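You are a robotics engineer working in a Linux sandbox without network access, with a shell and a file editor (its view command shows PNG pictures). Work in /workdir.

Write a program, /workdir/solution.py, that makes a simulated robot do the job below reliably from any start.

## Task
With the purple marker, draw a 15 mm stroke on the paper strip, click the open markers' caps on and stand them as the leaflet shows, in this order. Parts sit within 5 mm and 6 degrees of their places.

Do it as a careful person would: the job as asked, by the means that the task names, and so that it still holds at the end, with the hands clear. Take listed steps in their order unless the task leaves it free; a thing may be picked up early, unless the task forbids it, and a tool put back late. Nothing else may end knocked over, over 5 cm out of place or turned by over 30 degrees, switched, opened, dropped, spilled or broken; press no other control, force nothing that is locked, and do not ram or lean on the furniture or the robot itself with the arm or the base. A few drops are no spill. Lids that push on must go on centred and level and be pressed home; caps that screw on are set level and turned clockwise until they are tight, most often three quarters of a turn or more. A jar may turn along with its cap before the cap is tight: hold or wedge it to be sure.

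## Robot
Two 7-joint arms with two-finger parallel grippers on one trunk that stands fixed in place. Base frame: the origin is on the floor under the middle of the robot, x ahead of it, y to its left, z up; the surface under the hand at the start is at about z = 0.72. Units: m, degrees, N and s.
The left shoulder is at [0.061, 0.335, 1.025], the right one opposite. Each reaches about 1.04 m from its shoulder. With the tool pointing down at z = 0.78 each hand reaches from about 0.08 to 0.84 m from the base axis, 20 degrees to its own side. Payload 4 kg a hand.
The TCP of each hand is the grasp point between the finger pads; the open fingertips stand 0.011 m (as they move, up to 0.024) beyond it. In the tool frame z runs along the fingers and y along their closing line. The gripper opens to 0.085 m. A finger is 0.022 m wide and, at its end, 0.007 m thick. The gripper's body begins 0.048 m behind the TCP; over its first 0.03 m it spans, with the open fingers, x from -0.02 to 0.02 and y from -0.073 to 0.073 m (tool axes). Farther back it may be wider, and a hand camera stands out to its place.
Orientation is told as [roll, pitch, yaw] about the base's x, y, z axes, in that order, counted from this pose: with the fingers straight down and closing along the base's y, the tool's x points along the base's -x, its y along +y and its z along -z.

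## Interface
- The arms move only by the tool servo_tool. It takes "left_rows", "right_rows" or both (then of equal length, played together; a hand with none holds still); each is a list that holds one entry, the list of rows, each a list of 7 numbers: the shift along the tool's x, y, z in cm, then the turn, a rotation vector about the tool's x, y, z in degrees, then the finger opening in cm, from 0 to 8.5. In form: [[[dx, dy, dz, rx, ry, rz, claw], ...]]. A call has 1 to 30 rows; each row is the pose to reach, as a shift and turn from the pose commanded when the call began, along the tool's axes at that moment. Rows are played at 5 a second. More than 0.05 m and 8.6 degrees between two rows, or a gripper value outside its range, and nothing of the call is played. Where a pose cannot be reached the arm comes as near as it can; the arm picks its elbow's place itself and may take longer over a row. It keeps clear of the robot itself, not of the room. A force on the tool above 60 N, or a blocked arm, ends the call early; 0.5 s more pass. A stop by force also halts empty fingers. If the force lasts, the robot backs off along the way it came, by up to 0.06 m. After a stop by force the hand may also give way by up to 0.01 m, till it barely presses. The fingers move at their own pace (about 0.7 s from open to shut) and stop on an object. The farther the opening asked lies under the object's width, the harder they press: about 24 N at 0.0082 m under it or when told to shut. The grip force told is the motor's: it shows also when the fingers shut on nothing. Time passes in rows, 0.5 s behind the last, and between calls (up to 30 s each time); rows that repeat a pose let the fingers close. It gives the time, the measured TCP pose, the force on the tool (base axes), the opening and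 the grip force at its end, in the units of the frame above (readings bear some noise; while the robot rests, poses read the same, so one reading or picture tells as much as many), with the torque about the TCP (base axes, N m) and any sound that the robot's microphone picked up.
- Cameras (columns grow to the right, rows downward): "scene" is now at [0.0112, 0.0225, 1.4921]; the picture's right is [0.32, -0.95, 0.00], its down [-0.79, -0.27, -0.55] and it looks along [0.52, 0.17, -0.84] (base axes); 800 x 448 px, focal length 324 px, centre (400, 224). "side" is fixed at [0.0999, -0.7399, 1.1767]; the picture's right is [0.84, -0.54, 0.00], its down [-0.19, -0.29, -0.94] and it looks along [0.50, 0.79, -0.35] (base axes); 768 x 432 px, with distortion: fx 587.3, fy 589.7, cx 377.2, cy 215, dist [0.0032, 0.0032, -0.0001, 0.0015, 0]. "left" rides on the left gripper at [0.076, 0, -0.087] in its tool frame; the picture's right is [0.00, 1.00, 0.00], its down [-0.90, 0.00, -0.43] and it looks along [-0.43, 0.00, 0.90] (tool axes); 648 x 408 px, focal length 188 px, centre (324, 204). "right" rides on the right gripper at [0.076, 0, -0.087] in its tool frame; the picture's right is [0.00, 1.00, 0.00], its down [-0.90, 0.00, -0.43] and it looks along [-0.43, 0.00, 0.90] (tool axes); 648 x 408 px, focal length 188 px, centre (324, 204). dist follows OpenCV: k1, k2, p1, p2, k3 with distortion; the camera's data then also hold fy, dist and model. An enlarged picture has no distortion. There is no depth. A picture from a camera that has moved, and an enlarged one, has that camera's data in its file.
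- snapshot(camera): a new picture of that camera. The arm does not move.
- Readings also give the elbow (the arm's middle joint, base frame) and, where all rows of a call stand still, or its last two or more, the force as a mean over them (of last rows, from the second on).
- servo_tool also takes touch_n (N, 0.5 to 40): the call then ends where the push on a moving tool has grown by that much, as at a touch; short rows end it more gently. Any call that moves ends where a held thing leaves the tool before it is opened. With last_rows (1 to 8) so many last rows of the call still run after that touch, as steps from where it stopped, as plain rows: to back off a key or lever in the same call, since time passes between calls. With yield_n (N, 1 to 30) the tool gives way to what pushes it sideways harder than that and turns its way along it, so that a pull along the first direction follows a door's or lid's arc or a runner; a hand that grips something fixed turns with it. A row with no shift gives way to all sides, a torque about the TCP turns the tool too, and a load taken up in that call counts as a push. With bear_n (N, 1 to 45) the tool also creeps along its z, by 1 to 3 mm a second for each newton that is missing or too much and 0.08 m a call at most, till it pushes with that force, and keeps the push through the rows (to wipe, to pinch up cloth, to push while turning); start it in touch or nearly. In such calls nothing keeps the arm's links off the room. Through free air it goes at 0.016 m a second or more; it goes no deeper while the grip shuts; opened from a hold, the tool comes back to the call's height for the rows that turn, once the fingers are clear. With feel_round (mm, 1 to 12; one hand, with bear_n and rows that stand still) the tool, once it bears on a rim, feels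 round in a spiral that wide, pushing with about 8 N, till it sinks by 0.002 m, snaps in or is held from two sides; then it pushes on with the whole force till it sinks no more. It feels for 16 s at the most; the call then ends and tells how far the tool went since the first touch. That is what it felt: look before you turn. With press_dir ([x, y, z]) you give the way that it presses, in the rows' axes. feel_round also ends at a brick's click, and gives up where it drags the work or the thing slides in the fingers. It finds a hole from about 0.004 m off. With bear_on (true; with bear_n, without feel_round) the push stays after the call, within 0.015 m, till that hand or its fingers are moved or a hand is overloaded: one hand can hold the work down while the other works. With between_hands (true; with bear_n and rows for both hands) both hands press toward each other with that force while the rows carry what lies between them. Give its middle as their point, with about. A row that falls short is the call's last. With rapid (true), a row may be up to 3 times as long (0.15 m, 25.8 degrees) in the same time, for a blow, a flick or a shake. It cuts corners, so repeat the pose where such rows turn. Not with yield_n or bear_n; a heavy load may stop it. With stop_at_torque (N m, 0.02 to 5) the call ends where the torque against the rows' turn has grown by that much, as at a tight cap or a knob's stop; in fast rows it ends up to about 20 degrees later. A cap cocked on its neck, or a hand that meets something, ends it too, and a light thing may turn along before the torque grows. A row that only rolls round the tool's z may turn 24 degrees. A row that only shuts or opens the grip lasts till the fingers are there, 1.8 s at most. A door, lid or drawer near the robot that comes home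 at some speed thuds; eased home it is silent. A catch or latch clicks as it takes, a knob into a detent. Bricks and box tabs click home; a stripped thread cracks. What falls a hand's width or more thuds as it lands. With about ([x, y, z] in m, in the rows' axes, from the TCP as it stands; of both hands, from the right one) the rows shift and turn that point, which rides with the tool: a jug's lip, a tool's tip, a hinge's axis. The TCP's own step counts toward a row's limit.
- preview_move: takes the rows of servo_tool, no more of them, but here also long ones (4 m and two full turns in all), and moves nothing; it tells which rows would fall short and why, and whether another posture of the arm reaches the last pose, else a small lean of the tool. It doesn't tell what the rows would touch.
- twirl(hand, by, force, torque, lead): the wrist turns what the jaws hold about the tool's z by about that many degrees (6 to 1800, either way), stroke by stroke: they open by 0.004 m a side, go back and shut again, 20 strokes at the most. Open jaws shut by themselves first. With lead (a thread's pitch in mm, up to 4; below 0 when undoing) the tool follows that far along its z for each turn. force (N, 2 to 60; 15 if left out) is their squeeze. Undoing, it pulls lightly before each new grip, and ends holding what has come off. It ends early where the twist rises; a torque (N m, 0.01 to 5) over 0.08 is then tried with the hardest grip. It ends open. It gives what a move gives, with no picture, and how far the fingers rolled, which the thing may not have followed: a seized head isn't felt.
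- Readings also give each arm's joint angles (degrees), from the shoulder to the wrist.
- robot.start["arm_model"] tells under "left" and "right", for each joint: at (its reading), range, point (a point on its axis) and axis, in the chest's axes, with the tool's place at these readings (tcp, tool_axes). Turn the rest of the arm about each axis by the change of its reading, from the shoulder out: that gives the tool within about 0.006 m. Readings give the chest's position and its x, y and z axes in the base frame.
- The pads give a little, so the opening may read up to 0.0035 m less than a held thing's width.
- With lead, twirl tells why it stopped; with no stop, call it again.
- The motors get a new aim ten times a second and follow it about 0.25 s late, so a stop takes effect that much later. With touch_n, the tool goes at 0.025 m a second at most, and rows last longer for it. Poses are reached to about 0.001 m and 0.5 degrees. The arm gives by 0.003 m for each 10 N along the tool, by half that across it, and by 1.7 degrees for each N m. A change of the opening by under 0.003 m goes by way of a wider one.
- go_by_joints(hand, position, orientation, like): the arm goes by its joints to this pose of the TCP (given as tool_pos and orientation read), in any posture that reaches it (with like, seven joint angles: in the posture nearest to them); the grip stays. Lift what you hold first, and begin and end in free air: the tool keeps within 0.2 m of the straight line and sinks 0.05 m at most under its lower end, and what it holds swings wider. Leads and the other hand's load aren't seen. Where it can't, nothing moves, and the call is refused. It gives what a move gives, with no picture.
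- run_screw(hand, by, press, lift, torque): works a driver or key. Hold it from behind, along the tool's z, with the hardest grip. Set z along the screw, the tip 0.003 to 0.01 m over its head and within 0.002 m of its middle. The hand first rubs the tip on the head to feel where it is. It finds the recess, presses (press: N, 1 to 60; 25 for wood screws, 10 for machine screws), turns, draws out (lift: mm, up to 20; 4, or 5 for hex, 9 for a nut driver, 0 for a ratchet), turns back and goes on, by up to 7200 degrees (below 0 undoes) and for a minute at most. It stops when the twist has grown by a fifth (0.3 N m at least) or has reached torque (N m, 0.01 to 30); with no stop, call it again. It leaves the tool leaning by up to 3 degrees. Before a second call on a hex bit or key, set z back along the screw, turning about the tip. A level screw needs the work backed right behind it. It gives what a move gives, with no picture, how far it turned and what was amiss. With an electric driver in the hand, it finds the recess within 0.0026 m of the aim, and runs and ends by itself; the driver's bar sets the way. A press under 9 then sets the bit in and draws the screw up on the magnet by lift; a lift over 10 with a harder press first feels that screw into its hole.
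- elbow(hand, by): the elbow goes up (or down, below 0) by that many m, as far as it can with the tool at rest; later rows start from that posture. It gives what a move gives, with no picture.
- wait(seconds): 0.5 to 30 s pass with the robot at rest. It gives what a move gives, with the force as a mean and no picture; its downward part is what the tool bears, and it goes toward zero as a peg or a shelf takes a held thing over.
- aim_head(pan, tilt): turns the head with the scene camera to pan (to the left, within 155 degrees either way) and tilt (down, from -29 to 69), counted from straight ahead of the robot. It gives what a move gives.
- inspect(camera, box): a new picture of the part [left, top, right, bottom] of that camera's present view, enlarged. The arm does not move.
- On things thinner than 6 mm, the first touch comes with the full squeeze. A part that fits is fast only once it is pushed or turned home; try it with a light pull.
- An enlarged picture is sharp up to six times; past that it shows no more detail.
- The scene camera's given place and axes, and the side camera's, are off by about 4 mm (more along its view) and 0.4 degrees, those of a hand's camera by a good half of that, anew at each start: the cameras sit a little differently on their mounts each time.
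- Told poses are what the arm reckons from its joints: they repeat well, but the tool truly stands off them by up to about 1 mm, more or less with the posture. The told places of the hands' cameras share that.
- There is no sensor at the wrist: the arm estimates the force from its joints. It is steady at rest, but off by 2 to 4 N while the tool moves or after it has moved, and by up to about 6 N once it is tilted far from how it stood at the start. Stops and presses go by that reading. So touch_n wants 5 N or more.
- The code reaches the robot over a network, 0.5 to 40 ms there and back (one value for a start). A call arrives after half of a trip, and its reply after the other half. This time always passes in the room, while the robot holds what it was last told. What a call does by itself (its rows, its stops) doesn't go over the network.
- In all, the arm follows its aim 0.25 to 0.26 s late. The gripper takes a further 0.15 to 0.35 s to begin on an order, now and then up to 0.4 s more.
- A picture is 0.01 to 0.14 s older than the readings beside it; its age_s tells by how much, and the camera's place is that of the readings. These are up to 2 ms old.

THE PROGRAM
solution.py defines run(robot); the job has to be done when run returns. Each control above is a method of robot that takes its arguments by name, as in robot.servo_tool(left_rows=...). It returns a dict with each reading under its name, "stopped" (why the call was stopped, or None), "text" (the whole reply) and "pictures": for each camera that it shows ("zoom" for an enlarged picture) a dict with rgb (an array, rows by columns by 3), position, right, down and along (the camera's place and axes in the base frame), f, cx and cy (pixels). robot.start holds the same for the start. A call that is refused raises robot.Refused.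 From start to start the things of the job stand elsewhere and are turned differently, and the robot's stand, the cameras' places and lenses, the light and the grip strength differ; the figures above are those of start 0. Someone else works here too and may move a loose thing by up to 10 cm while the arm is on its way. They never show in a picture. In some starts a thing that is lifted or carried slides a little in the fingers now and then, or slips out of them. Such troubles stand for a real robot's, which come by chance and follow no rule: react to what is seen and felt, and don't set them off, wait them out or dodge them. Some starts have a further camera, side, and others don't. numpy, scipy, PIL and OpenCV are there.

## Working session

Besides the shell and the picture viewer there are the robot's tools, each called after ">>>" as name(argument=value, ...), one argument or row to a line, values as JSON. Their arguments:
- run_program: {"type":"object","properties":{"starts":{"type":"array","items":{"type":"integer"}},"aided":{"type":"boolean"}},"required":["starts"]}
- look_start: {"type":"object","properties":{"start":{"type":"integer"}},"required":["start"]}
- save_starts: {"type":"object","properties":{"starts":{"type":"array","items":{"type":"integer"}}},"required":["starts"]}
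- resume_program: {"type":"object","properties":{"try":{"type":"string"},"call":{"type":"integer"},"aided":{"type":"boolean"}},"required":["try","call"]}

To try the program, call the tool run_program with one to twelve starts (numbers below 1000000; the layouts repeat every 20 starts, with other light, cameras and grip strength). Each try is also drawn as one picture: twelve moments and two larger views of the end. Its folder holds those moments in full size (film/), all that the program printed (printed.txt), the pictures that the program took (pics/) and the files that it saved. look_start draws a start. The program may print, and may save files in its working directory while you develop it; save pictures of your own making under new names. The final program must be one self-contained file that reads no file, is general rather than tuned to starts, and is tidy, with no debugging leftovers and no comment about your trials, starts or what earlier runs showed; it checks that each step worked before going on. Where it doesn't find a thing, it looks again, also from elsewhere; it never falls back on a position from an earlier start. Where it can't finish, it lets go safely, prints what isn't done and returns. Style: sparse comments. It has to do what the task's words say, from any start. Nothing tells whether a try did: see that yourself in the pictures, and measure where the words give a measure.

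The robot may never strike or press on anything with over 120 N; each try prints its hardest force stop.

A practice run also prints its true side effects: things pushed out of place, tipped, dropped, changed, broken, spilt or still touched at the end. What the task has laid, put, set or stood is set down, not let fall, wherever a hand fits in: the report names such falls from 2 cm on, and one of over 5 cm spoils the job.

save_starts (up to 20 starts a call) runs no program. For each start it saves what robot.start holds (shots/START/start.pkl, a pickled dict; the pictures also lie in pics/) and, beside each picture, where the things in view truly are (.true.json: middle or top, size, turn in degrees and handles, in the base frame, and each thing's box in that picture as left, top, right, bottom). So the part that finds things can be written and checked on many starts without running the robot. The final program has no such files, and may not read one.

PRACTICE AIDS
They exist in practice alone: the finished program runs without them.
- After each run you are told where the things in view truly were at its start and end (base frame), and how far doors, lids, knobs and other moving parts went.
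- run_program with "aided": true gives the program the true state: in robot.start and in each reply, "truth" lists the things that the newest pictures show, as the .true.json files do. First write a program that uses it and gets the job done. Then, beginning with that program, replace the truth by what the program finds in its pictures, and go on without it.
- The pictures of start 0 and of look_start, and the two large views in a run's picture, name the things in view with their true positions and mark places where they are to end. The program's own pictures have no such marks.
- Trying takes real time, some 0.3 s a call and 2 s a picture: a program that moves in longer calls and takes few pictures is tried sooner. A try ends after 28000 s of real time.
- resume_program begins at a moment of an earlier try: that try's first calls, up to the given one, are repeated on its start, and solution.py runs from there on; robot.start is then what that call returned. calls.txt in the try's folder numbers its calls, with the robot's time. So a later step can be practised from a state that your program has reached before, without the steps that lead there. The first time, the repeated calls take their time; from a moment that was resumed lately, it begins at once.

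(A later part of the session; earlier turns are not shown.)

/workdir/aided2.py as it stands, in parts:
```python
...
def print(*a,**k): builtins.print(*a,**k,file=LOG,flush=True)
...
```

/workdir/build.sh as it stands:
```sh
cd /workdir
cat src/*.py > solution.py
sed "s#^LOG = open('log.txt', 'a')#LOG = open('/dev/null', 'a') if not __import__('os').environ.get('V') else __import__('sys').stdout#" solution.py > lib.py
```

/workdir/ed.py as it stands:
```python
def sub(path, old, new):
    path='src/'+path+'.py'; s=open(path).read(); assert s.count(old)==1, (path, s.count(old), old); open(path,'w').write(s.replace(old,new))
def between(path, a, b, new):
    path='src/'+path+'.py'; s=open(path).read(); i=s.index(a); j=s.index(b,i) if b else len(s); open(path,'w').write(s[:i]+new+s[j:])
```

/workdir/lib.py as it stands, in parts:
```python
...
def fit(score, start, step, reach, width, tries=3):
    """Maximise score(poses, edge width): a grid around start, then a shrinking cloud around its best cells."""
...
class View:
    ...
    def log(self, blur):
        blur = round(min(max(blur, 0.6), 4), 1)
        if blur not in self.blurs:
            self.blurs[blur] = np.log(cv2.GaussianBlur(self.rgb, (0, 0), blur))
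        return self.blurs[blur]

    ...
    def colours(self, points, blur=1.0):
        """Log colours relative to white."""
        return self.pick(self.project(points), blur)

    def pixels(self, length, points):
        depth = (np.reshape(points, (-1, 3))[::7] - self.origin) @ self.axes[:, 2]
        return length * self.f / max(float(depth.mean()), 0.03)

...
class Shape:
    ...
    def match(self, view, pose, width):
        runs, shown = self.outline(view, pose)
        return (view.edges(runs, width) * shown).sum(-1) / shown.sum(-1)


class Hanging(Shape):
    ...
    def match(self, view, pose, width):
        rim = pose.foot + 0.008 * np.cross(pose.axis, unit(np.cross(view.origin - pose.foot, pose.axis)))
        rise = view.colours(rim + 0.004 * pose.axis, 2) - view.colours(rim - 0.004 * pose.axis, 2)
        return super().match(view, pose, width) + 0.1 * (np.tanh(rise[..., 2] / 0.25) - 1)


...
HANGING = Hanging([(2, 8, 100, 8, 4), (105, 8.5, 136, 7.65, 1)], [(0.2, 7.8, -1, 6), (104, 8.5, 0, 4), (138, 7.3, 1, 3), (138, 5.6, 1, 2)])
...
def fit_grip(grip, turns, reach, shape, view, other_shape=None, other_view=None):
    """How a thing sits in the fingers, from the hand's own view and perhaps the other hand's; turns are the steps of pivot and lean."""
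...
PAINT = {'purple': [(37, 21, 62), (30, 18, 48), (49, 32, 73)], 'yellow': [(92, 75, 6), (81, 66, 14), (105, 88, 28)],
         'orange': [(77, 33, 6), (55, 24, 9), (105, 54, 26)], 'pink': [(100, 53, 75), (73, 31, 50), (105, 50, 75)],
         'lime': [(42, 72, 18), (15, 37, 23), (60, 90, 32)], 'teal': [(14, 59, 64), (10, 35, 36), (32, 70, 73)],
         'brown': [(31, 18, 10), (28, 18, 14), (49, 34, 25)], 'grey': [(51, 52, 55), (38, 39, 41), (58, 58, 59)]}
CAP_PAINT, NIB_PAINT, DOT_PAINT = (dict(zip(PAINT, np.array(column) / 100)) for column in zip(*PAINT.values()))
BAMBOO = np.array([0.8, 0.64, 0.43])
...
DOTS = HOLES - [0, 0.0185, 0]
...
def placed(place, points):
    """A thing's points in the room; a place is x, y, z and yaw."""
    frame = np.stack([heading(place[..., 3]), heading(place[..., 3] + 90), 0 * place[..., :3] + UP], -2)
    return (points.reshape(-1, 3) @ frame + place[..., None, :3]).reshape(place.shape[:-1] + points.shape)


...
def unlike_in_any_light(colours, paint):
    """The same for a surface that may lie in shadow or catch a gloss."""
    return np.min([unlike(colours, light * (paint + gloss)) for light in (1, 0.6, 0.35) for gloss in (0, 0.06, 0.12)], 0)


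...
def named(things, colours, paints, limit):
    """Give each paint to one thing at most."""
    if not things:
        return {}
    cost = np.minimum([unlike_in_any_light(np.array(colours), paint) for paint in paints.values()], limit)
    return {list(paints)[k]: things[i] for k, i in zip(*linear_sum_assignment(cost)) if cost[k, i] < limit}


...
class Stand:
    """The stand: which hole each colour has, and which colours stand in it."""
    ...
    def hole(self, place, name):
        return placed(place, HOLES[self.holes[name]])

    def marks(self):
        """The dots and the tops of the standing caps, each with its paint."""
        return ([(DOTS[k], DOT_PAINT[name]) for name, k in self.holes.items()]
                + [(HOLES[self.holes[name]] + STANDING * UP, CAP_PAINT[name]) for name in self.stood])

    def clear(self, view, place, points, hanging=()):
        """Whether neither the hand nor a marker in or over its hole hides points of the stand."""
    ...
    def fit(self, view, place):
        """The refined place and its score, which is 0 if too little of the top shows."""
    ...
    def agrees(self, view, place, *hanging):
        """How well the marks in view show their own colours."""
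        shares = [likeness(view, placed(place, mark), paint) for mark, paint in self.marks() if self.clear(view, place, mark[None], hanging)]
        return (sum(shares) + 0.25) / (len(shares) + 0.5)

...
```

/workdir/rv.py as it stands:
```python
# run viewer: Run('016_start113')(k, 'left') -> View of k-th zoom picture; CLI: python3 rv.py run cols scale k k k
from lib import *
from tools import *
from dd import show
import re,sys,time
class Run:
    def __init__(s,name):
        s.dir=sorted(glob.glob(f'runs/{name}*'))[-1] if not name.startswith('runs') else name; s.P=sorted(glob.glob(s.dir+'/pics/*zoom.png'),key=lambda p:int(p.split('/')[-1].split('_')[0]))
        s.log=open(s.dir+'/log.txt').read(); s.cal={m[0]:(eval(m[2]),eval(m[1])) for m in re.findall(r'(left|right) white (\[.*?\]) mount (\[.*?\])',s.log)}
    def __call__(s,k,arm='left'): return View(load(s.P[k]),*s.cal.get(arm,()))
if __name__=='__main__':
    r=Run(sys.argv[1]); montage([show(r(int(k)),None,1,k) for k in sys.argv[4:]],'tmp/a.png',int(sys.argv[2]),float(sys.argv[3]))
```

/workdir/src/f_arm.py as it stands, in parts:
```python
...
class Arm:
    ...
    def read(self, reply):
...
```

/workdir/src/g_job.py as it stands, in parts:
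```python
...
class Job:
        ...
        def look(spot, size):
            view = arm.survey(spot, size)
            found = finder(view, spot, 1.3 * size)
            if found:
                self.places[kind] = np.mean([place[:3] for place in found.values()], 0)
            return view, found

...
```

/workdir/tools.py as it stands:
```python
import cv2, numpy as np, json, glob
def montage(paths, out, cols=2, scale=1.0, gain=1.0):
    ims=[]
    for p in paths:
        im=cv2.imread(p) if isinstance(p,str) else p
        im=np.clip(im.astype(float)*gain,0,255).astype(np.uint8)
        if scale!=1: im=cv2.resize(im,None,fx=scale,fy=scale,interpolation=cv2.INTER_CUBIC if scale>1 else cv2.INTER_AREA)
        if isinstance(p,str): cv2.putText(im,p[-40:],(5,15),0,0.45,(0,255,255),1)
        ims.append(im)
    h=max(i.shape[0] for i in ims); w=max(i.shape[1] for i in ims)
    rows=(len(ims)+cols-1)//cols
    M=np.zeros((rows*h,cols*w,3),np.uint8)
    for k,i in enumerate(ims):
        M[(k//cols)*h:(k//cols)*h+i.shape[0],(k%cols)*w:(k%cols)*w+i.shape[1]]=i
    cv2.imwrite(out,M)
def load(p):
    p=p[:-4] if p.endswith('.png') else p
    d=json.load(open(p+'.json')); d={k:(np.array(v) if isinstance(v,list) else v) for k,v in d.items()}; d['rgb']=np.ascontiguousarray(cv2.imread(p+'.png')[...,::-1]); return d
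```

View /workdir/tmp/a.png

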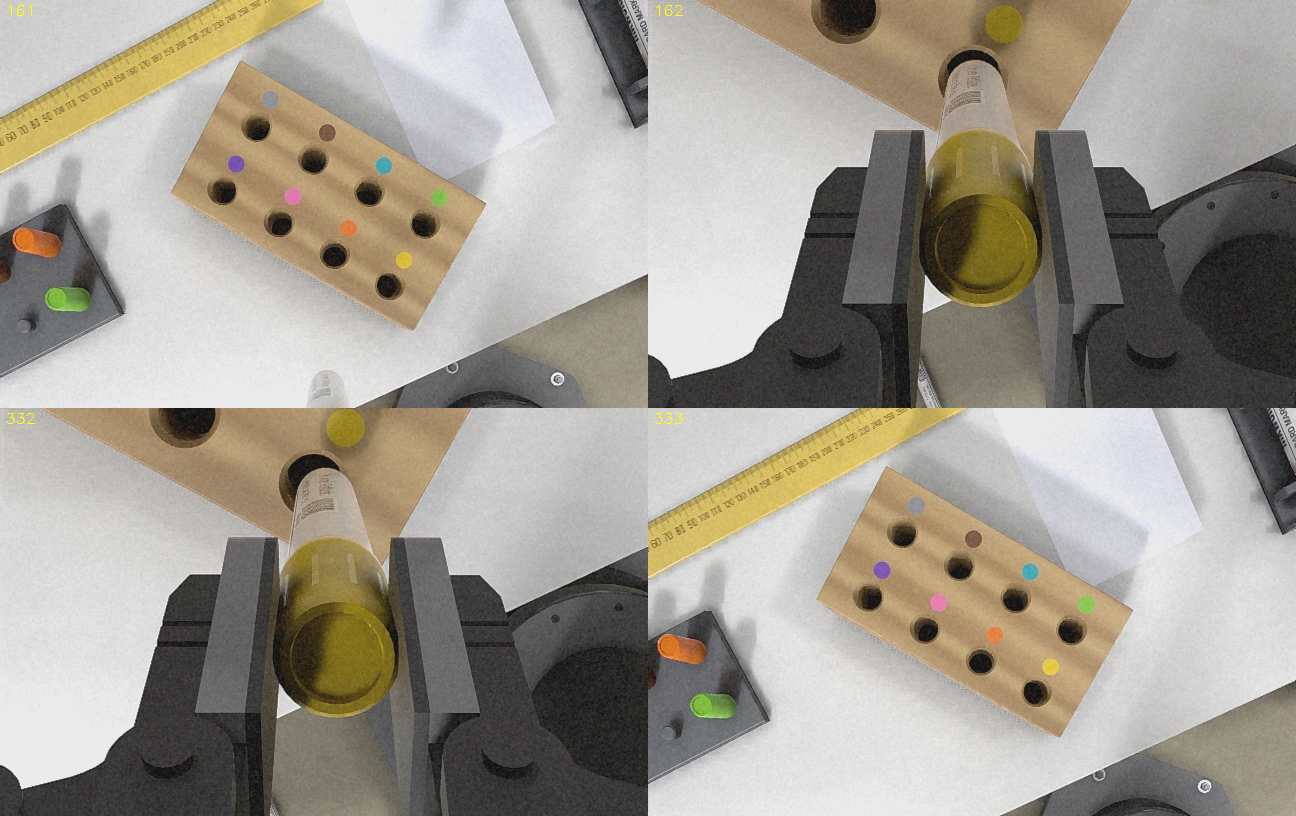

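```bash
cd /workdir && sh build.sh && cat > t53.py <<'E'
from rv import *
import pickle
from multiprocessing import Pool
def job(d):
    r=Run(d); out=[]; st=Stand(); L=r.log.split('\n'); seen=0
    for i,l in enumerate(L):
        m=re.match(r'\S+ dots (\{.*?\})',l)
        if m: st.holes=eval(m[1]); continue
        m=re.match(r'\d+/p(\d+) (\w+) stands \[.*?\] (\S+)',l)
        if m and float(m[3])>0.3 and m[2] not in st.stood: st.stood.append(m[2])
        m=re.match(r'\d+/p(\d+) (\w+) hole \[(.*?)\] (\S+) (\S+) ',l); m2=re.match(r'\d+/p(\d+) (stand) \[(.*?)\] (\S+) (\S+)',l)
        mm=m or m2
        if not mm or not st.holes or float(mm[4])<0.45: continue
        seen+=1
        if seen>30: break
        pl=np.array(mm[3].split(),float)/[1000,1000,1000,1]; k=int(mm[1]); v0=r(k)
        for v in ([v0] if m2 else [x for x in (v0,r(k-1),r(k-2)) if np.linalg.norm(x.tcp-v0.tcp)<0.001]):
            for name,j in st.holes.items():
                if st.clear(v,pl,DOTS[j][None],[m[2]] if m else []):
                    p=placed(pl,DOTS[j]); out.append((d,k,'hole' if m else 'survey',v.f,name,np.exp(v.colours(p,v.pixels(0.0015,p)))))
    return out
if __name__=='__main__':
    D=[d for d in sorted(glob.glob('runs/02[1689]*')+glob.glob('runs/03*')) if os.path.exists(d+'/log.txt')]
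    R=sum(Pool(2).map(job,D),[]); pickle.dump(R,open('tmp/dots.pkl','wb')); print(len(D),len(R))
E
sed -i '2i import os' t53.py; time python3 t53.py; cat > t54.py <<'E'
from lib import *
import pickle
R=pickle.load(open('tmp/dots.pkl','rb'))
for name in PAINT:
    for kind in ('survey','hole'):
        C=np.log([r[5] for r in R if r[4]==name and r[2]==kind])
        c=unlike_in_any_light(C,DOT_PAINT[name]); c2=unlike_in_any_light(C,CAP_PAINT[name])
        print(name,kind,len(C),'dot',np.percentile(c,[50,90,99,100]).round(2),'cap',np.percentile(c2,[50,90,99,100]).round(2),'min',np.percentile(np.minimum(c,c2),[50,90,99,100]).round(2), np.percentile(np.exp(C)/np.exp(C).max(1,keepdims=True),[2,50,98],axis=0).round(2).T.tolist())
E
python3 t54.py
```

```text
51 4577
purple survey 389 dot [0.11 0.15 0.17 0.18] cap [0.05 0.08 0.1  0.11] min [0.05 0.08 0.1  0.11] [[0.6, 0.62, 0.65], [0.35, 0.39, 0.43], [1.0, 1.0, 1.0]]
purple hole 153 dot [0.07 0.12 0.15 0.25] cap [0.05 0.09 0.15 0.34] min [0.05 0.08 0.1  0.25] [[0.61, 0.64, 0.68], [0.36, 0.42, 0.51], [1.0, 1.0, 1.0]]
yellow survey 453 dot [0.3  0.44 0.53 0.56] cap [0.1  0.15 0.31 0.34] min [0.1  0.15 0.17 0.18] [[1.0, 1.0, 1.0], [0.81, 0.82, 0.84], [0.12, 0.17, 0.26]]
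yellow hole 161 dot [0.13 0.26 0.46 0.63] cap [0.2  0.34 0.51 0.98] min [0.11 0.16 0.19 0.63] [[1.0, 1.0, 1.0], [0.81, 0.83, 0.84], [0.12, 0.23, 0.36]]
orange survey 415 dot [0.2  0.26 0.31 0.33] cap [0.1  0.13 0.15 0.2 ] min [0.1  0.12 0.15 0.2 ] [[1.0, 1.0, 1.0], [0.42, 0.45, 0.47], [0.15, 0.18, 0.23]]
orange hole 159 dot [0.11 0.17 0.25 0.39] cap [0.14 0.23 0.33 0.64] min [0.09 0.13 0.17 0.39] [[1.0, 1.0, 1.0], [0.42, 0.47, 0.52], [0.17, 0.23, 0.32]]
pink survey 412 dot [0.1  0.14 0.15 0.16] cap [0.16 0.18 0.2  0.2 ] min [0.1  0.14 0.15 0.16] [[1.0, 1.0, 1.0], [0.4, 0.42, 0.44], [0.65, 0.69, 0.7]]
pink hole 172 dot [0.09 0.12 0.14 0.14] cap [0.15 0.17 0.18 0.19] min [0.09 0.12 0.14 0.14] [[1.0, 1.0, 1.0], [0.4, 0.44, 0.47], [0.65, 0.69, 0.71]]
lime survey 418 dot [0.15 0.19 0.21 0.22] cap [0.06 0.09 0.12 0.12] min [0.05 0.08 0.11 0.12] [[0.59, 0.6, 0.63], [1.0, 1.0, 1.0], [0.26, 0.3, 0.35]]
lime hole 116 dot [0.11 0.14 0.17 0.17] cap [0.07 0.12 0.22 0.27] min [0.07 0.09 0.12 0.16] [[0.59, 0.62, 0.68], [1.0, 1.0, 1.0], [0.28, 0.35, 0.48]]
teal survey 437 dot [0.34 0.41 0.45 0.46] cap [0.07 0.11 0.21 0.26] min [0.07 0.1  0.13 0.13] [[0.23, 0.26, 0.36], [0.92, 0.93, 0.96], [1.0, 1.0, 1.0]]
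teal hole 141 dot [0.2  0.32 0.39 0.45] cap [0.07 0.11 0.24 0.29] min [0.07 0.11 0.14 0.15] [[0.24, 0.33, 0.44], [0.93, 0.93, 0.96], [1.0, 1.0, 1.0]]
brown survey 426 dot [0.09 0.11 0.13 0.14] cap [0.06 0.08 0.11 0.12] min [0.05 0.07 0.08 0.1 ] [[1.0, 1.0, 1.0], [0.63, 0.66, 0.7], [0.44, 0.49, 0.57]]
brown hole 154 dot [0.07 0.09 0.12 0.18] cap [0.09 0.15 0.3  0.4 ] min [0.06 0.09 0.12 0.18] [[1.0, 1.0, 1.0], [0.65, 0.7, 0.76], [0.48, 0.57, 0.68]]
grey survey 437 dot [0.06 0.08 0.09 0.09] cap [0.02 0.05 0.07 0.08] min [0.02 0.04 0.06 0.06] [[0.93, 0.94, 0.96], [0.95, 0.96, 0.98], [1.0, 1.0, 1.0]]
grey hole 134 dot [0.05 0.08 0.13 0.15] cap [0.02 0.06 0.17 0.19] min [0.02 0.05 0.13 0.15] [[0.93, 0.94, 0.96], [0.95, 0.96, 0.97], [1.0, 1.0, 1.0]]
real	0m21.984s
user	0m36.412s
sys	0m4.135s
```

```bash
cd /workdir && cat > t55.py <<'E'
from lib import *
import pickle
from scipy.optimize import minimize
R=pickle.load(open('tmp/dots.pkl','rb'))
for name in PAINT:
    C=np.log([r[5] for r in R if r[4]==name])
    f=lambda p: np.mean(np.sort(unlike_in_any_light(C,np.abs(p)))[:-2]**4)**.25
    o=min((minimize(f,p0,method='Nelder-Mead') for p0 in (CAP_PAINT[name],DOT_PAINT[name],CAP_PAINT[name]+.05)),key=lambda o:o.fun)
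    p=np.round(np.abs(o.x)*100)
    print(name,p,PAINT[name],np.percentile(unlike_in_any_light(C,p/100),[50,90,99,100]).round(2),'| cap+g',[np.percentile(unlike_in_any_light(C,CAP_PAINT[name]+g),[50,99]).round(2).tolist() for g in (0.03,0.06)],'bamboo',[round(float(unlike_in_any_light(np.log(BAMBOO*s),p/100)),2) for s in (1,.6,.4)])
E
python3 t55.py
```

```text
purple [39. 24. 64.] [(37, 21, 62), (30, 18, 48), (49, 32, 73)] [0.04 0.08 0.11 0.3 ] | cap+g [[0.05, 0.1], [0.05, 0.12]] bamboo [0.82, 0.77, 0.72]
yellow [86. 70. 13.] [(92, 75, 6), (81, 66, 14), (105, 88, 28)] [0.07 0.12 0.2  0.79] | cap+g [[0.1, 0.32], [0.1, 0.26]] bamboo [0.56, 0.5, 0.46]
orange [90. 39. 16.] [(77, 33, 6), (55, 24, 9), (105, 54, 26)] [0.06 0.11 0.15 0.48] | cap+g [[0.09, 0.22], [0.1, 0.19]] bamboo [0.45, 0.42, 0.39]
pink [85. 33. 56.] [(100, 53, 75), (73, 31, 50), (105, 50, 75)] [0.04 0.08 0.1  0.12] | cap+g [[0.18, 0.21], [0.19, 0.23]] bamboo [0.54, 0.51, 0.47]
lime [41. 70. 20.] [(42, 72, 18), (15, 37, 23), (60, 90, 32)] [0.05 0.08 0.12 0.21] | cap+g [[0.05, 0.13], [0.06, 0.15]] bamboo [0.47, 0.44, 0.42]
teal [16. 59. 63.] [(14, 59, 64), (10, 35, 36), (32, 70, 73)] [0.05 0.1  0.17 0.25] | cap+g [[0.06, 0.18], [0.08, 0.17]] bamboo [1.06, 0.98, 0.92]
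brown [39. 25. 19.] [(31, 18, 10), (28, 18, 14), (49, 34, 25)] [0.04 0.08 0.13 0.27] | cap+g [[0.06, 0.17], [0.06, 0.13]] bamboo [0.27, 0.13, 0.13]
grey [52. 53. 56.] [(51, 52, 55), (38, 39, 41), (58, 58, 59)] [0.02 0.06 0.11 0.18] | cap+g [[0.03, 0.09], [0.05, 0.08]] bamboo [0.45, 0.43, 0.4]
```

```bash
cd /workdir && python3 - <<'E'
from ed import *
for a,b in [('(49, 32, 73)','(39, 24, 64)'),('(105, 88, 28)','(87, 71, 15)'),('(105, 54, 26)','(90, 39, 16)'),('(105, 50, 75)','(88, 35, 58)'),('(60, 90, 32)','(42, 71, 21)'),('(32, 70, 73)','(17, 59, 63)'),('(49, 34, 25)','(39, 25, 19)'),('(58, 58, 59)','(52, 53, 56)')]:
    sub('d_find',a,b)
E
sh build.sh; cat > t56.py <<'E'
from rv import *
import os
from multiprocessing import Pool
def job(d):
    r=Run(d); out=[]; st=Stand(); L=r.log.split('\n'); last=None
    for i,l in enumerate(L):
        m=re.match(r'\S+ dots (\{.*?\})',l)
        if m: st.holes=eval(m[1]); continue
        m=re.match(r'\d+/p(\d+) (\w+) stands \[.*?\] (\S+)',l)
        if m and float(m[3])>0.3 and m[2] not in st.stood: st.stood.append(m[2])
        m=re.match(r'\d+/p(\d+) (stand) \[(.*?)\] (\S+) (\S+)',l)
        if m: last=np.array(m[3].split(),float)/[1000,1000,1000,1]; sa=st.agrees(r(int(m[1])),last) if st.holes else 0
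        m=re.match(r'\d+/p(\d+) (\w+) hole \[(.*?)\] (\S+) (\S+) ',l)
        if not m: continue
        k=int(m[1]); v0=r(k); vs=sorted([x for x in (v0,r(k-1),r(k-2)) if np.linalg.norm(x.tcp-v0.tcp)<0.001],key=lambda x:x.f)
        w,c=vs[0],vs[-1]; name=m[2]
        pw,sw=st.fit(w,last); pc,sc=st.fit(c,last)
        n=lambda v: sum(bool(st.clear(v,pw,mk[None],[name])) for mk,_ in st.marks())
        alias=[st.agrees(w,np.append(placed(pw,np.array(s)),pw[3]),name) for s in ([.042,0,0],[-.042,0,0],[0,.046,0],[0,-.046,0])]
        out.append((d[-3:],name,'surv %.2f'%sa,'wide %.2f %.2f n%d'%(sw,st.agrees(w,pw,name),n(w)),'close %.2f %.2f n%d'%(sc,st.agrees(c,pc,name),n(c)),'w-c',np.round((st.hole(pw,name)-st.hole(pc,name))*1000,1),'w-s',np.round((st.hole(pw,name)-st.hole(last,name))*1000,1),'alias',np.round(alias,2).tolist()))
    return out
if __name__=='__main__':
    for o in Pool(2).map(job,sorted(glob.glob('runs/029*'))):
        for x in o: print(*x)
E
time python3 t56.py
```

```text
320 purple surv 0.95 wide 0.61 0.50 n0 close 0.61 0.50 n0 w-c [-0.3 -0.4  0.1] w-s [-0.2 -0.6  0.3] alias [0.25, 0.17, 0.24, 0.5]
320 yellow surv 0.94 wide 0.62 0.95 n5 close 0.64 0.89 n2 w-c [ 0.   0.1 -0.2] w-s [1.1 0.1 0.6] alias [0.1, 0.27, 0.08, 0.16]
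320 orange surv 0.89 wide 0.62 0.93 n5 close 0.66 0.89 n2 w-c [0.1 0.  0.2] w-s [ 0.9 -0.4  0.1] alias [0.33, 0.13, 0.07, 0.27]
320 orange surv 0.89 wide 0.62 0.92 n4 close 0.65 0.89 n2 w-c [0.1 0.1 0. ] w-s [ 1.  -0.3  0.1] alias [0.4, 0.11, 0.07, 0.29]
320 pink surv 0.87 wide 0.54 0.60 n2 close 0.57 0.82 n1 w-c [1.5 0.1 0.8] w-s [ 2.1 -0.3  0.5] alias [0.26, 0.34, 0.13, 0.18]
320 lime surv 0.86 wide 0.58 0.92 n9 close 0.61 0.87 n2 w-c [-0.7 -0.1 -1. ] w-s [ 0.4  0.3 -0.6] alias [0.12, 0.05, 0.06, 0.25]
320 teal surv 0.85 wide 0.56 0.91 n9 close 0.58 0.91 n3 w-c [-0.   0.  -0.4] w-s [ 0.5 -0.1 -0.2] alias [0.17, 0.1, 0.06, 0.25]
320 brown surv 0.79 wide 0.55 0.86 n9 close 0.55 0.90 n3 w-c [-0.2 -0.1 -0.2] w-s [ 0.2 -0.2 -0.1] alias [0.16, 0.14, 0.06, 0.17]
320 grey surv 0.81 wide 0.51 0.86 n7 close 0.53 0.88 n2 w-c [ 0.5  0.2 -1.1] w-s [ 0.5 -0.2  0. ] alias [0.09, 0.11, 0.09, 0.5]
321 purple surv 0.95 wide 0.60 0.94 n6 close 0.60 0.82 n1 w-c [-0.3  0.1 -0.6] w-s [ 0.5 -0.5 -0.6] alias [0.2, 0.11, 0.06, 0.36]
321 yellow surv 0.94 wide 0.60 0.93 n8 close 0.64 0.89 n3 w-c [ 0.  -0.2  0.2] w-s [ 0.4 -0.6  0.1] alias [0.08, 0.06, 0.09, 0.11]
321 orange surv 0.93 wide 0.60 0.94 n9 close 0.65 0.86 n4 w-c [-0.1  0.  -0.3] w-s [ 0.5 -0.4 -0.5] alias [0.16, 0.06, 0.06, 0.15]
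321 pink surv 0.94 wide 0.57 0.91 n9 close 0.61 0.87 n3 w-c [-0.1  0.3 -0.8] w-s [ 0.5 -0.7 -0.9] alias [0.17, 0.1, 0.05, 0.19]
321 lime surv 0.89 wide 0.60 0.90 n4 close 0.66 0.88 n3 w-c [-0.1 -0.1 -0.1] w-s [ 0.3 -0.6  0.4] alias [0.22, 0.07, 0.5, 0.18]
321 teal surv 0.90 wide 0.56 0.92 n7 close 0.60 0.87 n5 w-c [-0.1 -0.  -0.6] w-s [ 0.8 -0.4 -0.8] alias [0.24, 0.1, 0.15, 0.16]
321 brown surv 0.85 wide 0.53 0.88 n9 close 0.54 0.82 n4 w-c [-0.   0.2 -0.2] w-s [-0.  -0.3 -0.5] alias [0.19, 0.11, 0.08, 0.15]
321 grey surv 0.85 wide 0.49 0.81 n10 close 0.49 0.85 n3 w-c [0.9 0.5 1. ] w-s [ 0.8 -0.1  0.2] alias [0.13, 0.07, 0.06, 0.2]
322 purple surv 0.92 wide 0.59 0.95 n6 close 0.61 0.92 n3 w-c [-0.3 -0.  -0. ] w-s [ 0.1 -0.6  0.2] alias [0.1, 0.13, 0.09, 0.19]
322 yellow surv 0.91 wide 0.54 0.85 n2 close 0.55 0.87 n2 w-c [ 1.6 -0.2  0.4] w-s [ 0.9 -1.1  0.5] alias [0.5, 0.15, 0.11, 0.17]
322 orange surv 0.93 wide 0.58 0.86 n4 close 0.62 0.88 n3 w-c [-0.3  0.2 -0.1] w-s [-0.4 -0.9  1.2] alias [0.17, 0.17, 0.05, 0.1]
322 pink surv 0.95 wide 0.58 0.93 n6 close 0.56 0.91 n3 w-c [ 0.1 -0.2  0.6] w-s [ 0.4 -0.4 -0. ] alias [0.08, 0.13, 0.06, 0.07]
322 lime surv 0.90 wide 0.53 0.83 n4 close 0.58 0.89 n4 w-c [ 0.4 -0.3  0.7] w-s [ 0.1 -1.4  0.9] alias [0.25, 0.07, 0.05, 0.2]
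322 teal surv 0.92 wide 0.55 0.83 n6 close 0.61 0.86 n3 w-c [-0.   0.1 -0.4] w-s [ 0.3 -0.9 -0.2] alias [0.16, 0.1, 0.05, 0.12]
322 brown surv 0.85 wide 0.52 0.81 n8 close 0.57 0.80 n3 w-c [0.2 0.  0.1] w-s [ 0.7 -0.4  0.3] alias [0.1, 0.1, 0.08, 0.1]
322 grey surv 0.86 wide 0.55 0.88 n8 close 0.55 0.86 n3 w-c [-0.1 -0.1 -0.8] w-s [ 0.1 -0.7 -0. ] alias [0.09, 0.08, 0.11, 0.06]
324 purple surv 0.94 wide 0.60 0.95 n8 close 0.63 0.90 n3 w-c [ 0.5 -0.4 -1. ] w-s [-0.1 -0.8 -0.8] alias [0.09, 0.1, 0.07, 0.08]
324 yellow surv 0.95 wide 0.60 0.94 n8 close 0.59 0.79 n1 w-c [ 0.1 -0.   0.9] w-s [-0.2 -0.6 -0.1] alias [0.11, 0.06, 0.07, 0.15]
324 orange surv 0.94 wide 0.59 0.94 n9 close 0.56 0.85 n2 w-c [0.  0.  0.2] w-s [ 0.  -0.4 -0.7] alias [0.17, 0.06, 0.08, 0.1]
324 pink surv 0.94 wide 0.57 0.90 n10 close 0.53 0.87 n4 w-c [-0.2  0.  -1. ] w-s [-0.2 -0.1 -0.4] alias [0.08, 0.1, 0.12, 0.05]
324 lime surv 0.91 wide 0.56 0.90 n8 close 0.55 0.91 n3 w-c [ 0.8 -0.5  1.1] w-s [ 0.1 -0.8  0.9] alias [0.1, 0.06, 0.1, 0.22]
324 teal surv 0.90 wide 0.56 0.94 n7 close 0.61 0.89 n4 w-c [ 0.2 -0.1  0.5] w-s [-0.2 -0.1  0.4] alias [0.08, 0.07, 0.13, 0.18]
324 brown surv 0.89 wide 0.55 0.88 n6 close 0.62 0.89 n4 w-c [-0.2  0.2 -0.5] w-s [-0.4  0.   0.1] alias [0.08, 0.1, 0.19, 0.14]
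324 grey surv 0.90 wide 0.47 0.77 n5 close 0.54 0.81 n3 w-c [-0.  -0.  -1.6] w-s [-0.3 -0.3 -1.1] alias [0.09, 0.12, 0.17, 0.1]
325 purple surv 0.93 wide 0.66 0.94 n5 close 0.56 0.82 n1 w-c [-0.1  0.3 -1.1] w-s [ 0.3  0.1 -0.8] alias [0.21, 0.12, 0.08, 0.34]
325 yellow surv 0.94 wide 0.63 0.94 n6 close 0.65 0.92 n3 w-c [ 0.  -0.  -0.7] w-s [ 0.6 -0.6 -0.7] alias [0.12, 0.1, 0.11, 0.09]
325 orange surv 0.95 wide 0.63 0.93 n8 close 0.66 0.90 n3 w-c [-0.3  0.1 -0.6] w-s [ 0.6 -0.  -0.8] alias [0.19, 0.08, 0.08, 0.15]
325 pink surv 0.95 wide 0.64 0.91 n8 close 0.55 0.88 n2 w-c [ 0.   0.6 -1.4] w-s [ 0.   0.5 -1. ] alias [0.19, 0.12, 0.06, 0.2]
325 lime surv 0.92 wide 0.58 0.80 n1 close 0.56 0.81 n1 w-c [ 0.1 -0.1 -0.2] w-s [ 0.  -0.1 -0.3] alias [0.5, 0.06, 0.5, 0.18]
325 teal surv 0.91 wide 0.61 0.92 n5 close 0.61 0.88 n2 w-c [-0. -0.  0.] w-s [0.2 0.1 0.2] alias [0.17, 0.06, 0.08, 0.15]
325 brown surv 0.86 wide 0.59 0.89 n9 close 0.60 0.83 n2 w-c [-0.2  0.1 -0.5] w-s [ 0.3  0.  -0.4] alias [0.11, 0.1, 0.05, 0.16]
325 grey surv 0.85 wide 0.60 0.88 n9 close 0.55 0.86 n2 w-c [ 0.1  0.2 -0.2] w-s [0.3 0.1 0.3] alias [0.08, 0.07, 0.07, 0.16]
326 purple surv 0.92 wide 0.66 0.95 n6 close 0.59 0.82 n1 w-c [-0.2  0.2 -1. ] w-s [ 0.7  0.6 -0.8] alias [0.2, 0.11, 0.07, 0.16]
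326 yellow surv 0.93 wide 0.62 0.93 n8 close 0.65 0.90 n4 w-c [-0.1 -0.  -0.2] w-s [ 1.4  0.2 -0.1] alias [0.08, 0.08, 0.12, 0.1]
326 orange surv 0.92 wide 0.63 0.92 n9 close 0.65 0.94 n5 w-c [-0.  -0.  -0.9] w-s [ 1.   0.1 -0.6] alias [0.15, 0.07, 0.08, 0.08]
326 pink surv 0.92 wide 0.63 0.93 n9 close 0.55 0.90 n4 w-c [ 0.2  0.1 -0.6] w-s [ 0.8  0.6 -0. ] alias [0.17, 0.12, 0.06, 0.11]
326 lime surv 0.89 wide 0.59 0.90 n4 close 0.64 0.86 n3 w-c [-0.1 -0.1 -0.4] w-s [0.8 0.9 0.5] alias [0.19, 0.12, 0.5, 0.08]
326 teal surv 0.86 wide 0.61 0.91 n6 close 0.59 0.82 n4 w-c [-0.1  0.1 -0.3] w-s [0.1 0.7 0.6] alias [0.21, 0.1, 0.26, 0.09]
326 brown surv 0.85 wide 0.59 0.89 n9 close 0.57 0.88 n3 w-c [ 0.1 -0.1  0.5] w-s [0.5 0.5 0.9] alias [0.18, 0.11, 0.07, 0.11]
326 grey surv 0.86 wide 0.57 0.82 n9 close 0.54 0.82 n3 w-c [ 0.   0.1 -0.2] w-s [-0.2  1.   0.1] alias [0.15, 0.06, 0.15, 0.1]
327 purple surv 0.92 wide 0.61 0.95 n6 close 0.64 0.89 n2 w-c [-0.4  0.   1.1] w-s [ 0.3 -0.4  0.1] alias [0.08, 0.1, 0.08, 0.11]
327 yellow surv 0.90 wide 0.51 0.80 n1 close 0.00 0.76 n1 w-c [ 0.3 -0.4  1.6] w-s [ 0.3 -0.4  1.6] alias [0.5, 0.17, 0.5, 0.5]
327 orange surv 0.93 wide 0.57 0.81 n3 close 0.59 0.85 n2 w-c [-0.2  0.   0.2] w-s [-1.  -0.3  0.5] alias [0.26, 0.05, 0.21, 0.18]
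327 orange surv 0.93 wide 0.58 0.89 n3 close 0.58 0.89 n2 w-c [0.1 0.1 0.3] w-s [-1.  -0.6  0.9] alias [0.28, 0.05, 0.21, 0.18]
327 pink surv 0.92 wide 0.59 0.87 n6 close 0.59 0.89 n2 w-c [ 0.1 -0.2  0.7] w-s [0.4 0.  0.7] alias [0.11, 0.06, 0.08, 0.08]
327 lime surv 0.89 wide 0.51 0.88 n4 close 0.51 0.89 n2 w-c [0.5 0.4 0.4] w-s [ 0.9 -0.5  1.2] alias [0.24, 0.06, 0.19, 0.2]
327 teal surv 0.89 wide 0.50 0.88 n7 close 0.53 0.84 n4 w-c [-0.3  0.1  1.2] w-s [-0.1  0.2  0.8] alias [0.12, 0.07, 0.06, 0.12]
327 teal surv 0.89 wide 0.53 0.88 n7 close 0.54 0.89 n2 w-c [0.3 0.  0.4] w-s [ 0.1 -0.1  0.1] alias [0.12, 0.07, 0.06, 0.12]
327 brown surv 0.86 wide 0.52 0.85 n10 close 0.50 0.85 n4 w-c [-0.1 -0.  -0.1] w-s [-0.1 -0.2  0.5] alias [0.07, 0.08, 0.08, 0.09]
327 brown surv 0.86 wide 0.54 0.85 n10 close 0.54 0.85 n4 w-c [ 0.2 -0.1 -0.5] w-s [ 0.1 -0.6  0.4] alias [0.07, 0.07, 0.08, 0.09]
327 grey surv 0.85 wide 0.51 0.84 n9 close 0.53 0.89 n3 w-c [-0.4  0.1 -0.5] w-s [ 0.  -0.  -0.7] alias [0.07, 0.07, 0.09, 0.06]
328 purple surv 0.92 wide 0.59 0.89 n5 close 0.61 0.89 n2 w-c [ 0.   0.1 -0. ] w-s [ 0.  -1.1  1.1] alias [0.13, 0.07, 0.13, 0.07]
328 yellow surv 0.93 wide 0.56 0.83 n1 close 0.59 0.50 n0 w-c [0.9 0.5 0.9] w-s [ 0.4 -1.   0.2] alias [0.5, 0.13, 0.1, 0.5]
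328 yellow surv 0.93 wide 0.57 0.83 n1 close 0.59 0.50 n0 w-c [-0.5  1.  -0. ] w-s [0.4 0.3 1.3] alias [0.51, 0.11, 0.09, 0.5]
328 orange surv 0.89 wide 0.58 0.88 n2 close 0.56 0.73 n1 w-c [ 0.  -0.3 -0.3] w-s [ 0.6 -0.6 -0.5] alias [0.82, 0.12, 0.09, 0.5]
328 pink surv 0.90 wide 0.56 0.89 n4 close 0.59 0.85 n2 w-c [-0.1 -0.   0.1] w-s [ 0.2 -1.3  0.3] alias [0.16, 0.09, 0.09, 0.08]
328 lime surv 0.87 wide 0.57 0.91 n8 close 0.61 0.82 n3 w-c [-0.2  0.1 -0.7] w-s [ 0.6 -0.8 -0.2] alias [0.21, 0.09, 0.07, 0.28]
328 teal surv 0.87 wide 0.58 0.87 n9 close 0.59 0.85 n4 w-c [ 0.2 -0.3 -1. ] w-s [-0.1 -0.8 -0.6] alias [0.17, 0.1, 0.08, 0.12]
328 brown surv 0.83 wide 0.56 0.87 n11 close 0.58 0.94 n4 w-c [-0.  -0.1 -0.1] w-s [-0.2 -0.8 -0.1] alias [0.07, 0.1, 0.08, 0.06]
328 grey surv 0.81 wide 0.53 0.86 n10 close 0.53 0.89 n2 w-c [-0.3  0.2 -0.5] w-s [-0.5 -0.5  0.3] alias [0.06, 0.07, 0.1, 0.05]
329 purple surv 0.93 wide 0.62 0.92 n3 close 0.65 0.92 n3 w-c [ 0.1 -0.1  0.4] w-s [ 0.6 -0.5  1.1] alias [0.27, 0.28, 0.12, 0.21]
329 yellow surv 0.94 wide 0.65 0.93 n5 close 0.64 0.87 n2 w-c [ 0.3 -0.1 -0.6] w-s [ 0.7 -0.9 -0.8] alias [0.13, 0.06, 0.05, 0.07]
329 orange surv 0.92 wide 0.65 0.94 n6 close 0.68 0.87 n3 w-c [-0.  -0.  -0.1] w-s [ 0.2 -0.2  0. ] alias [0.09, 0.07, 0.07, 0.09]
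329 pink surv 0.92 wide 0.64 0.93 n6 close 0.64 0.91 n3 w-c [0.1 0.  0.2] w-s [ 0.6 -0.1  0.3] alias [0.1, 0.13, 0.11, 0.18]
329 pink surv 0.92 wide 0.64 0.92 n6 close 0.65 0.91 n3 w-c [-0.2  0.   0.4] w-s [ 0.3 -0.5 -0.2] alias [0.09, 0.13, 0.11, 0.18]
329 lime surv 0.89 wide 0.60 0.88 n8 close 0.58 0.88 n2 w-c [-0.1 -0.1 -0.6] w-s [ 0.3 -0.5 -0.1] alias [0.08, 0.07, 0.1, 0.1]
329 teal surv 0.87 wide 0.61 0.89 n8 close 0.60 0.79 n2 w-c [ 0.6 -0.2  0.4] w-s [-0.3 -0.3  0.3] alias [0.09, 0.09, 0.17, 0.08]
329 brown surv 0.89 wide 0.57 0.94 n5 close 0.55 0.90 n3 w-c [ 0.3 -0.1  0.9] w-s [-0.2 -0.2  0.9] alias [0.19, 0.22, 0.26, 0.23]
329 grey surv 0.89 wide 0.57 0.87 n2 close 0.57 0.88 n2 w-c [ 0.  -0.  -0.3] w-s [-0.  -0.3  0.2] alias [0.28, 0.5, 0.1, 0.38]
330 purple surv 0.94 wide 0.55 0.90 n2 close 0.61 0.90 n2 w-c [ 0.2 -0.  -0. ] w-s [0.4 0.2 0.5] alias [0.33, 0.5, 0.12, 0.35]
330 yellow surv 0.94 wide 0.62 0.94 n6 close 0.65 0.88 n2 w-c [-0.3  0.  -0. ] w-s [ 0.3  0.2 -0.5] alias [0.1, 0.08, 0.05, 0.09]
330 orange surv 0.93 wide 0.61 0.95 n6 close 0.67 0.89 n2 w-c [-0.   0.   0.2] w-s [ 0.4 -0.1  0. ] alias [0.1, 0.09, 0.08, 0.18]
330 pink surv 0.91 wide 0.59 0.93 n5 close 0.63 0.88 n2 w-c [-0.  -0.1 -0.3] w-s [0.  0.5 0.9] alias [0.23, 0.22, 0.12, 0.21]
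330 lime surv 0.90 wide 0.58 0.93 n8 close 0.58 0.89 n3 w-c [-0.1 -0.  -0.9] w-s [ 0.1  0.5 -0.4] alias [0.1, 0.08, 0.06, 0.08]
330 teal surv 0.89 wide 0.57 0.89 n8 close 0.57 0.87 n3 w-c [0.1 0.1 0.6] w-s [0.  0.7 0.4] alias [0.1, 0.09, 0.18, 0.18]
330 brown surv 0.86 wide 0.58 0.88 n6 close 0.64 0.82 n3 w-c [-0.1  0.2 -0.3] w-s [0.2 0.2 0.5] alias [0.19, 0.18, 0.19, 0.28]
330 grey surv 0.85 wide 0.56 0.89 n3 close 0.57 0.91 n3 w-c [ 0.1 -0.1 -0.4] w-s [0.9 1.1 0.3] alias [0.25, 0.5, 0.13, 0.42]
real	0m19.748s
user	0m33.012s
sys	0m1.076s
```

```bash
cd /workdir && python3 - <<'E'
from ed import *
between('g_job', "            place, stand_score = stand.fit(view, place)\n", "            hole = stand.hole(place, name)\n            off =", '''            arm.grip, score = fit_grip(arm.grip, (0.6, 0.5), [4, 2, 0, 12, 2], HANGING, view)
            place, stand_score = stand.fit(view, place)
            if stand_score < 0.4 or stand.agrees(view, place, name) < 0.3:
                view = arm.look(hole, 0.1)
                place, stand_score = stand.fit(view, place)
''')
E
sh build.sh; sed -n '/def insert/,/def stands/p' src/g_job.py
cat > t57.py <<'E'
from rv import *
import os
from multiprocessing import Pool
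def job(d):
    r=Run(d); L=r.log.split('\n')
    for i,l in enumerate(L):
        m=re.match(r'\d+/p(\d+) dots (\{.*?\})',l)
        if m:
            v=r(int(m[1])); pl=np.array(re.findall(r'empty stand \[(.*?)\]','\n'.join(L[:i]))[-1].split(),float)/[1000,1000,1000,1]
            dots=placed(pl,DOTS); c=v.colours(dots,v.pixels(0.001,dots)); h=named(list(range(8)),c,DOT_PAINT,0.8)
            own=max(float(unlike_in_any_light(c[k],DOT_PAINT[n])) for n,k in h.items())
            other=min(float(unlike_in_any_light(c[k],DOT_PAINT[n2])) for n,k in h.items() for n2 in h if n2!=n)
            return d[5:],h==eval(m[2]),round(own,2),round(other,2),''.join(str(k) for k in h.values())
if __name__=='__main__':
    for o in Pool(2).map(job,[d for d in sorted(glob.glob('runs/02[1689]*')+glob.glob('runs/03*')) if os.path.exists(d+'/log.txt')]): print(o)
E
python3 t57.py | awk '{print $2,$3,$4,$5}' | sort | uniq -c | sort -k3 | tail -60
python3 - <<'E'
from rv import *
r=Run('031_start416'); st=Stand(); st.holes={'purple': 0, 'yellow': 3, 'orange': 2, 'pink': 1, 'lime': 7, 'teal': 6, 'brown': 5, 'grey': 4}
for k,p in ((162,[491.9,145.7,764.6,36.4]),(332,[491.5,147.3,765.9,38.4])): print(st.agrees(r(k),np.array(p)/[1000,1000,1000,1],'yellow'))
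E
```

```text
    def insert(self, name):
        """Lower the hanging marker into its hole, let go and see that it stands."""
        arm, stand = self.left, self.stand
        _, place = self.seek_stand()
        hole = stand.hole(place, name)
        arm.travel(*arm.pose_for(0, hole + (STANDING + 0.015) * UP, arm.lean))
        for _ in range(6):
            if not arm.follow([arm.pose_for(0, hole + 0.012 * UP, arm.lean)], step=0.01, touch_n=6):
                if arm.held().foot[2] > hole[2] + 0.03:
                    raise Setback('something is in the way of the hole')
                arm.go((arm.tcp + 0.015 * UP, arm.axes))
            view = arm.look([hole, hole + 0.15 * UP], 0.022)
            arm.grip, score = fit_grip(arm.grip, (0.6, 0.5), [4, 2, 0, 12, 2], HANGING, view)
            place, stand_score = stand.fit(view, place)
            if stand_score < 0.4 or stand.agrees(view, place, name) < 0.3:
                view = arm.look(hole, 0.1)
                place, stand_score = stand.fit(view, place)
            hole = stand.hole(place, name)
            off = arm.held().foot - hole
            note(name, 'hole', place, stand_score, stand.agrees(view, place, name), arm.grip, score, 'off', off)  #DEV
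            if 0 < stand_score < 0.4 or stand.agrees(view, place, name) < 0.3 or score < 0.33:
                raise Setback('the marker and its hole do not show')
            if np.linalg.norm(off[:2]) < 0.003:
                arm.go(arm.pose_for(0, hole + 0.006 * UP, arm.lean), hold=1, touch_n=10)
                arm.follow([arm.pose_for(0, hole - (HOLE_DEPTH - 0.003) * UP, arm.lean)], step=0.008, touch_n=6)
                depth = hole[2] - arm.held().foot[2]
                note('depth', depth, arm.reply['left_contact_force'])  #DEV
                if depth > HOLE_DEPTH - 0.01:
                    break
                arm.go((arm.tcp + (depth + 0.012) * UP, arm.axes), step=0.01)
        else:
            raise Setback(f'the {name} marker does not go into its hole')
        arm.jaws(0.026)
        arm.lost_at = hole
        arm.go((arm.tcp + 0.06 * UP, arm.axes), step=0.015)
        if not stand.has(arm.look(hole + STANDING * UP, 0.04), place, name):
            raise Setback(f'the {name} marker does not stand in its hole')

    def stands(self, name, place):
      1 True, 0.04, 0.35, '03217654')
      1 True, 0.05, 0.3, '03217654')
      1 True, 0.05, 0.34, '03217654')
      1 True, 0.06, 0.32, '03217654')
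      1 True, 0.06, 0.33, '03217654')
      1 True, 0.06, 0.34, '03217654')
      1 True, 0.07, 0.32, '03217654')
      1 True, 0.07, 0.33, '03217654')
      1 True, 0.07, 0.34, '03217654')
      1 True, 0.07, 0.35, '03217654')
      1 True, 0.07, 0.37, '03217654')
      1 True, 0.08, 0.27, '03217654')
      1 True, 0.08, 0.3, '03217654')
      2 True, 0.08, 0.32, '03217654')
      1 True, 0.08, 0.34, '03217654')
      2 True, 0.08, 0.35, '03217654')
      1 True, 0.09, 0.25, '03217654')
      1 True, 0.09, 0.3, '03217654')
      1 True, 0.09, 0.31, '03217654')
      1 True, 0.09, 0.32, '03217654')
      2 True, 0.09, 0.36, '03217654')
      2 True, 0.1, 0.3, '03217654')
      1 True, 0.11, 0.35, '03217654')
      1 True, 0.11, 0.36, '03217654')
      1 True, 0.11, 0.38, '03217654')
      1 True, 0.12, 0.28, '03217654')
      1 True, 0.12, 0.33, '03217654')
      1 True, 0.13, 0.29, '03217654')
      2 True, 0.13, 0.37, '03217654')
      1 True, 0.13, 0.38, '03217654')
      1 True, 0.14, 0.32, '03217654')
      1 True, 0.16, 0.28, '03217654')
      1 True, 0.16, 0.34, '03217654')
      1 True, 0.17, 0.31, '03217654')
      1 True, 0.18, 0.3, '03217654')
      1 True, 0.18, 0.34, '03217654')
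      1 True, 0.18, 0.36, '03217654')
      1 True, 0.19, 0.38, '03217654')
      1 True, 0.21, 0.34, '03217654')
      1 True, 0.21, 0.35, '03217654')
      1 True, 0.21, 0.36, '03217654')
      1 True, 0.22, 0.32, '03217654')
      1 True, 0.22, 0.35, '03217654')
      1 True, 0.24, 0.38, '03217654')
      2 True, 0.25, 0.35, '03217654')
0.6196261060110674
0.5557058689499318
```

```bash
cd /workdir && python3 - <<'E'
import re,glob,numpy as np
T=''.join(open(f).read() for f in glob.glob('runs/029*/log.txt')+glob.glob('runs/03*/log.txt')+glob.glob('runs/026*/log.txt'))
def show(tag,pat,thr,low=True):
    v=sorted(float(x) for x in re.findall(pat,T)); 
    print(tag,'thr',thr,'n',len(v),'low' if low else 'high',np.round(v[:14] if low else v[-14:],2).tolist(),'median',np.median(v))
show('open marker close',r'\d \w+ marker close \[.*?\] (\S+)',.45)
show('capped close',r'capped marker close \[.*?\] (\S+)',.45)
show('open colour',r'\d \w+ marker close \[.*?\] \S+ \w+ (\S+)',.55,False)
show('capped colour',r'capped marker close \[.*?\] \S+ \w+ (\S+)',.55,False)
show('cap close',r'cap close \[[^\]]*\] (\S+)\n',.27)
show('meet marker',r'meet \(.*?\) (\S+) ',.33)
show('meet cap',r'meet \(.*?\) \S+ \(.*?\) (\S+)',.33)
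show('stands',r'stands \[.*?\] (\S+)',.3)
show('stand score',r'\d stand \[.*?\] (\S+)',.42)
show('uneven',r'uneven (\S+)',.13,False)
show('mount',r'mount \[[^\],]*\] (\S+)',.55)
show('paper',r'paper \[.*?\] (\S+)',.3)
show('tray',r'   marker \[.*?\] (\S+)',.62)
show('tray capped',r'   capped marker \[.*?\] (\S+)',.62)
show('gap',r'gap (\S+)',.0135); show('gap',r'gap (\S+)',.018,False)
show('drawn',r'drawn \S+ (\S+)',.0145); show('drawn',r'drawn \S+ (\S+)',.0145,False)
print(np.round(sorted(1000*float(x) for x in re.findall(r'drawn \S+ (\S+)',T)),1))
E
```

```text
open marker close thr 0.45 n 193 low [0.52, 0.52, 0.64, 0.65, 0.66, 0.66, 0.67, 0.67, 0.67, 0.68, 0.68, 0.68, 0.68, 0.68] median 0.7307
capped close thr 0.45 n 208 low [0.65, 0.66, 0.68, 0.68, 0.68, 0.69, 0.71, 0.71, 0.71, 0.71, 0.71, 0.71, 0.71, 0.71] median 0.7537
open colour thr 0.55 n 193 high [0.23, 0.24, 0.24, 0.25, 0.25, 0.26, 0.26, 0.26, 0.26, 0.29, 0.29, 0.34, 0.85, 1.21] median 0.08737
capped colour thr 0.55 n 208 high [0.29, 0.29, 0.3, 0.3, 0.31, 0.31, 0.32, 0.32, 0.34, 0.36, 0.37, 0.37, 0.48, 0.55] median 0.1194
cap close thr 0.27 n 309 low [0.0, 0.0, 0.0, 0.0, 0.0, 0.0, 0.0, 0.0, 0.0, 0.29, 0.36, 0.43, 0.43, 0.44] median 0.6076
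meet marker thr 0.33 n 238 low [0.38, 0.41, 0.41, 0.42, 0.43, 0.43, 0.43, 0.44, 0.44, 0.44, 0.45, 0.45, 0.45, 0.45] median 0.49315
meet cap thr 0.33 n 238 low [0.46, 0.47, 0.49, 0.49, 0.5, 0.5, 0.51, 0.54, 0.54, 0.55, 0.55, 0.55, 0.55, 0.55] median 0.6184499999999999
stands thr 0.3 n 385 low [0.0, 0.0, 0.0, 0.0, 0.0, 0.0, 0.0, 0.0, 0.0, 0.0, 0.0, 0.0, 0.0, 0.0] median 0.5899
stand score thr 0.42 n 277 low [0.49, 0.5, 0.5, 0.5, 0.51, 0.52, 0.52, 0.52, 0.53, 0.53, 0.53, 0.53, 0.53, 0.54] median 0.608
uneven thr 0.13 n 128 high [0.07, 0.07, 0.07, 0.07, 0.07, 0.07, 0.07, 0.08, 0.08, 0.08, 0.08, 0.08, 0.09, 0.09] median 0.050865
mount thr 0.55 n 66 low [0.58, 0.59, 0.59, 0.6, 0.6, 0.6, 0.6, 0.6, 0.61, 0.61, 0.61, 0.61, 0.61, 0.62] median 0.6594
paper thr 0.3 n 40 low [0.56, 0.58, 0.59, 0.59, 0.7, 0.74, 0.78, 0.81, 0.82, 0.84, 0.86, 0.87, 0.87, 0.87] median 0.91935
tray thr 0.62 n 3460 low [0.62, 0.62, 0.62, 0.62, 0.62, 0.62, 0.63, 0.63, 0.63, 0.63, 0.63, 0.63, 0.63, 0.63] median 0.78
tray capped thr 0.62 n 2846 low [0.62, 0.62, 0.62, 0.62, 0.62, 0.62, 0.62, 0.62, 0.62, 0.62, 0.62, 0.62, 0.62, 0.62] median 0.64
gap thr 0.0135 n 605 low [0.02, 0.02, 0.02, 0.02, 0.02, 0.02, 0.02, 0.02, 0.02, 0.02, 0.02, 0.02, 0.02, 0.02] median 0.0163
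gap thr 0.018 n 605 high [0.02, 0.02, 0.02, 0.02, 0.02, 0.02, 0.02, 0.02, 0.02, 0.02, 0.02, 0.02, 0.02, 0.02] median 0.0163
drawn thr 0.0145 n 22 low [-0.0, 0.0, 0.01, 0.02, 0.02, 0.02, 0.02, 0.02, 0.02, 0.02, 0.02, 0.02, 0.02, 0.02] median 0.016005
drawn thr 0.0145 n 22 high [0.02, 0.02, 0.02, 0.02, 0.02, 0.02, 0.02, 0.02, 0.02, 0.02, 0.02, 0.02, 0.02, 0.02] median 0.016005
[-1.8  0.2 15.  15.6 15.6 15.7 15.7 15.8 16.  16.  16.  16.  16.  16.
 16.1 16.2 16.2 16.2 16.3 16.4 16.6 18.9]
```

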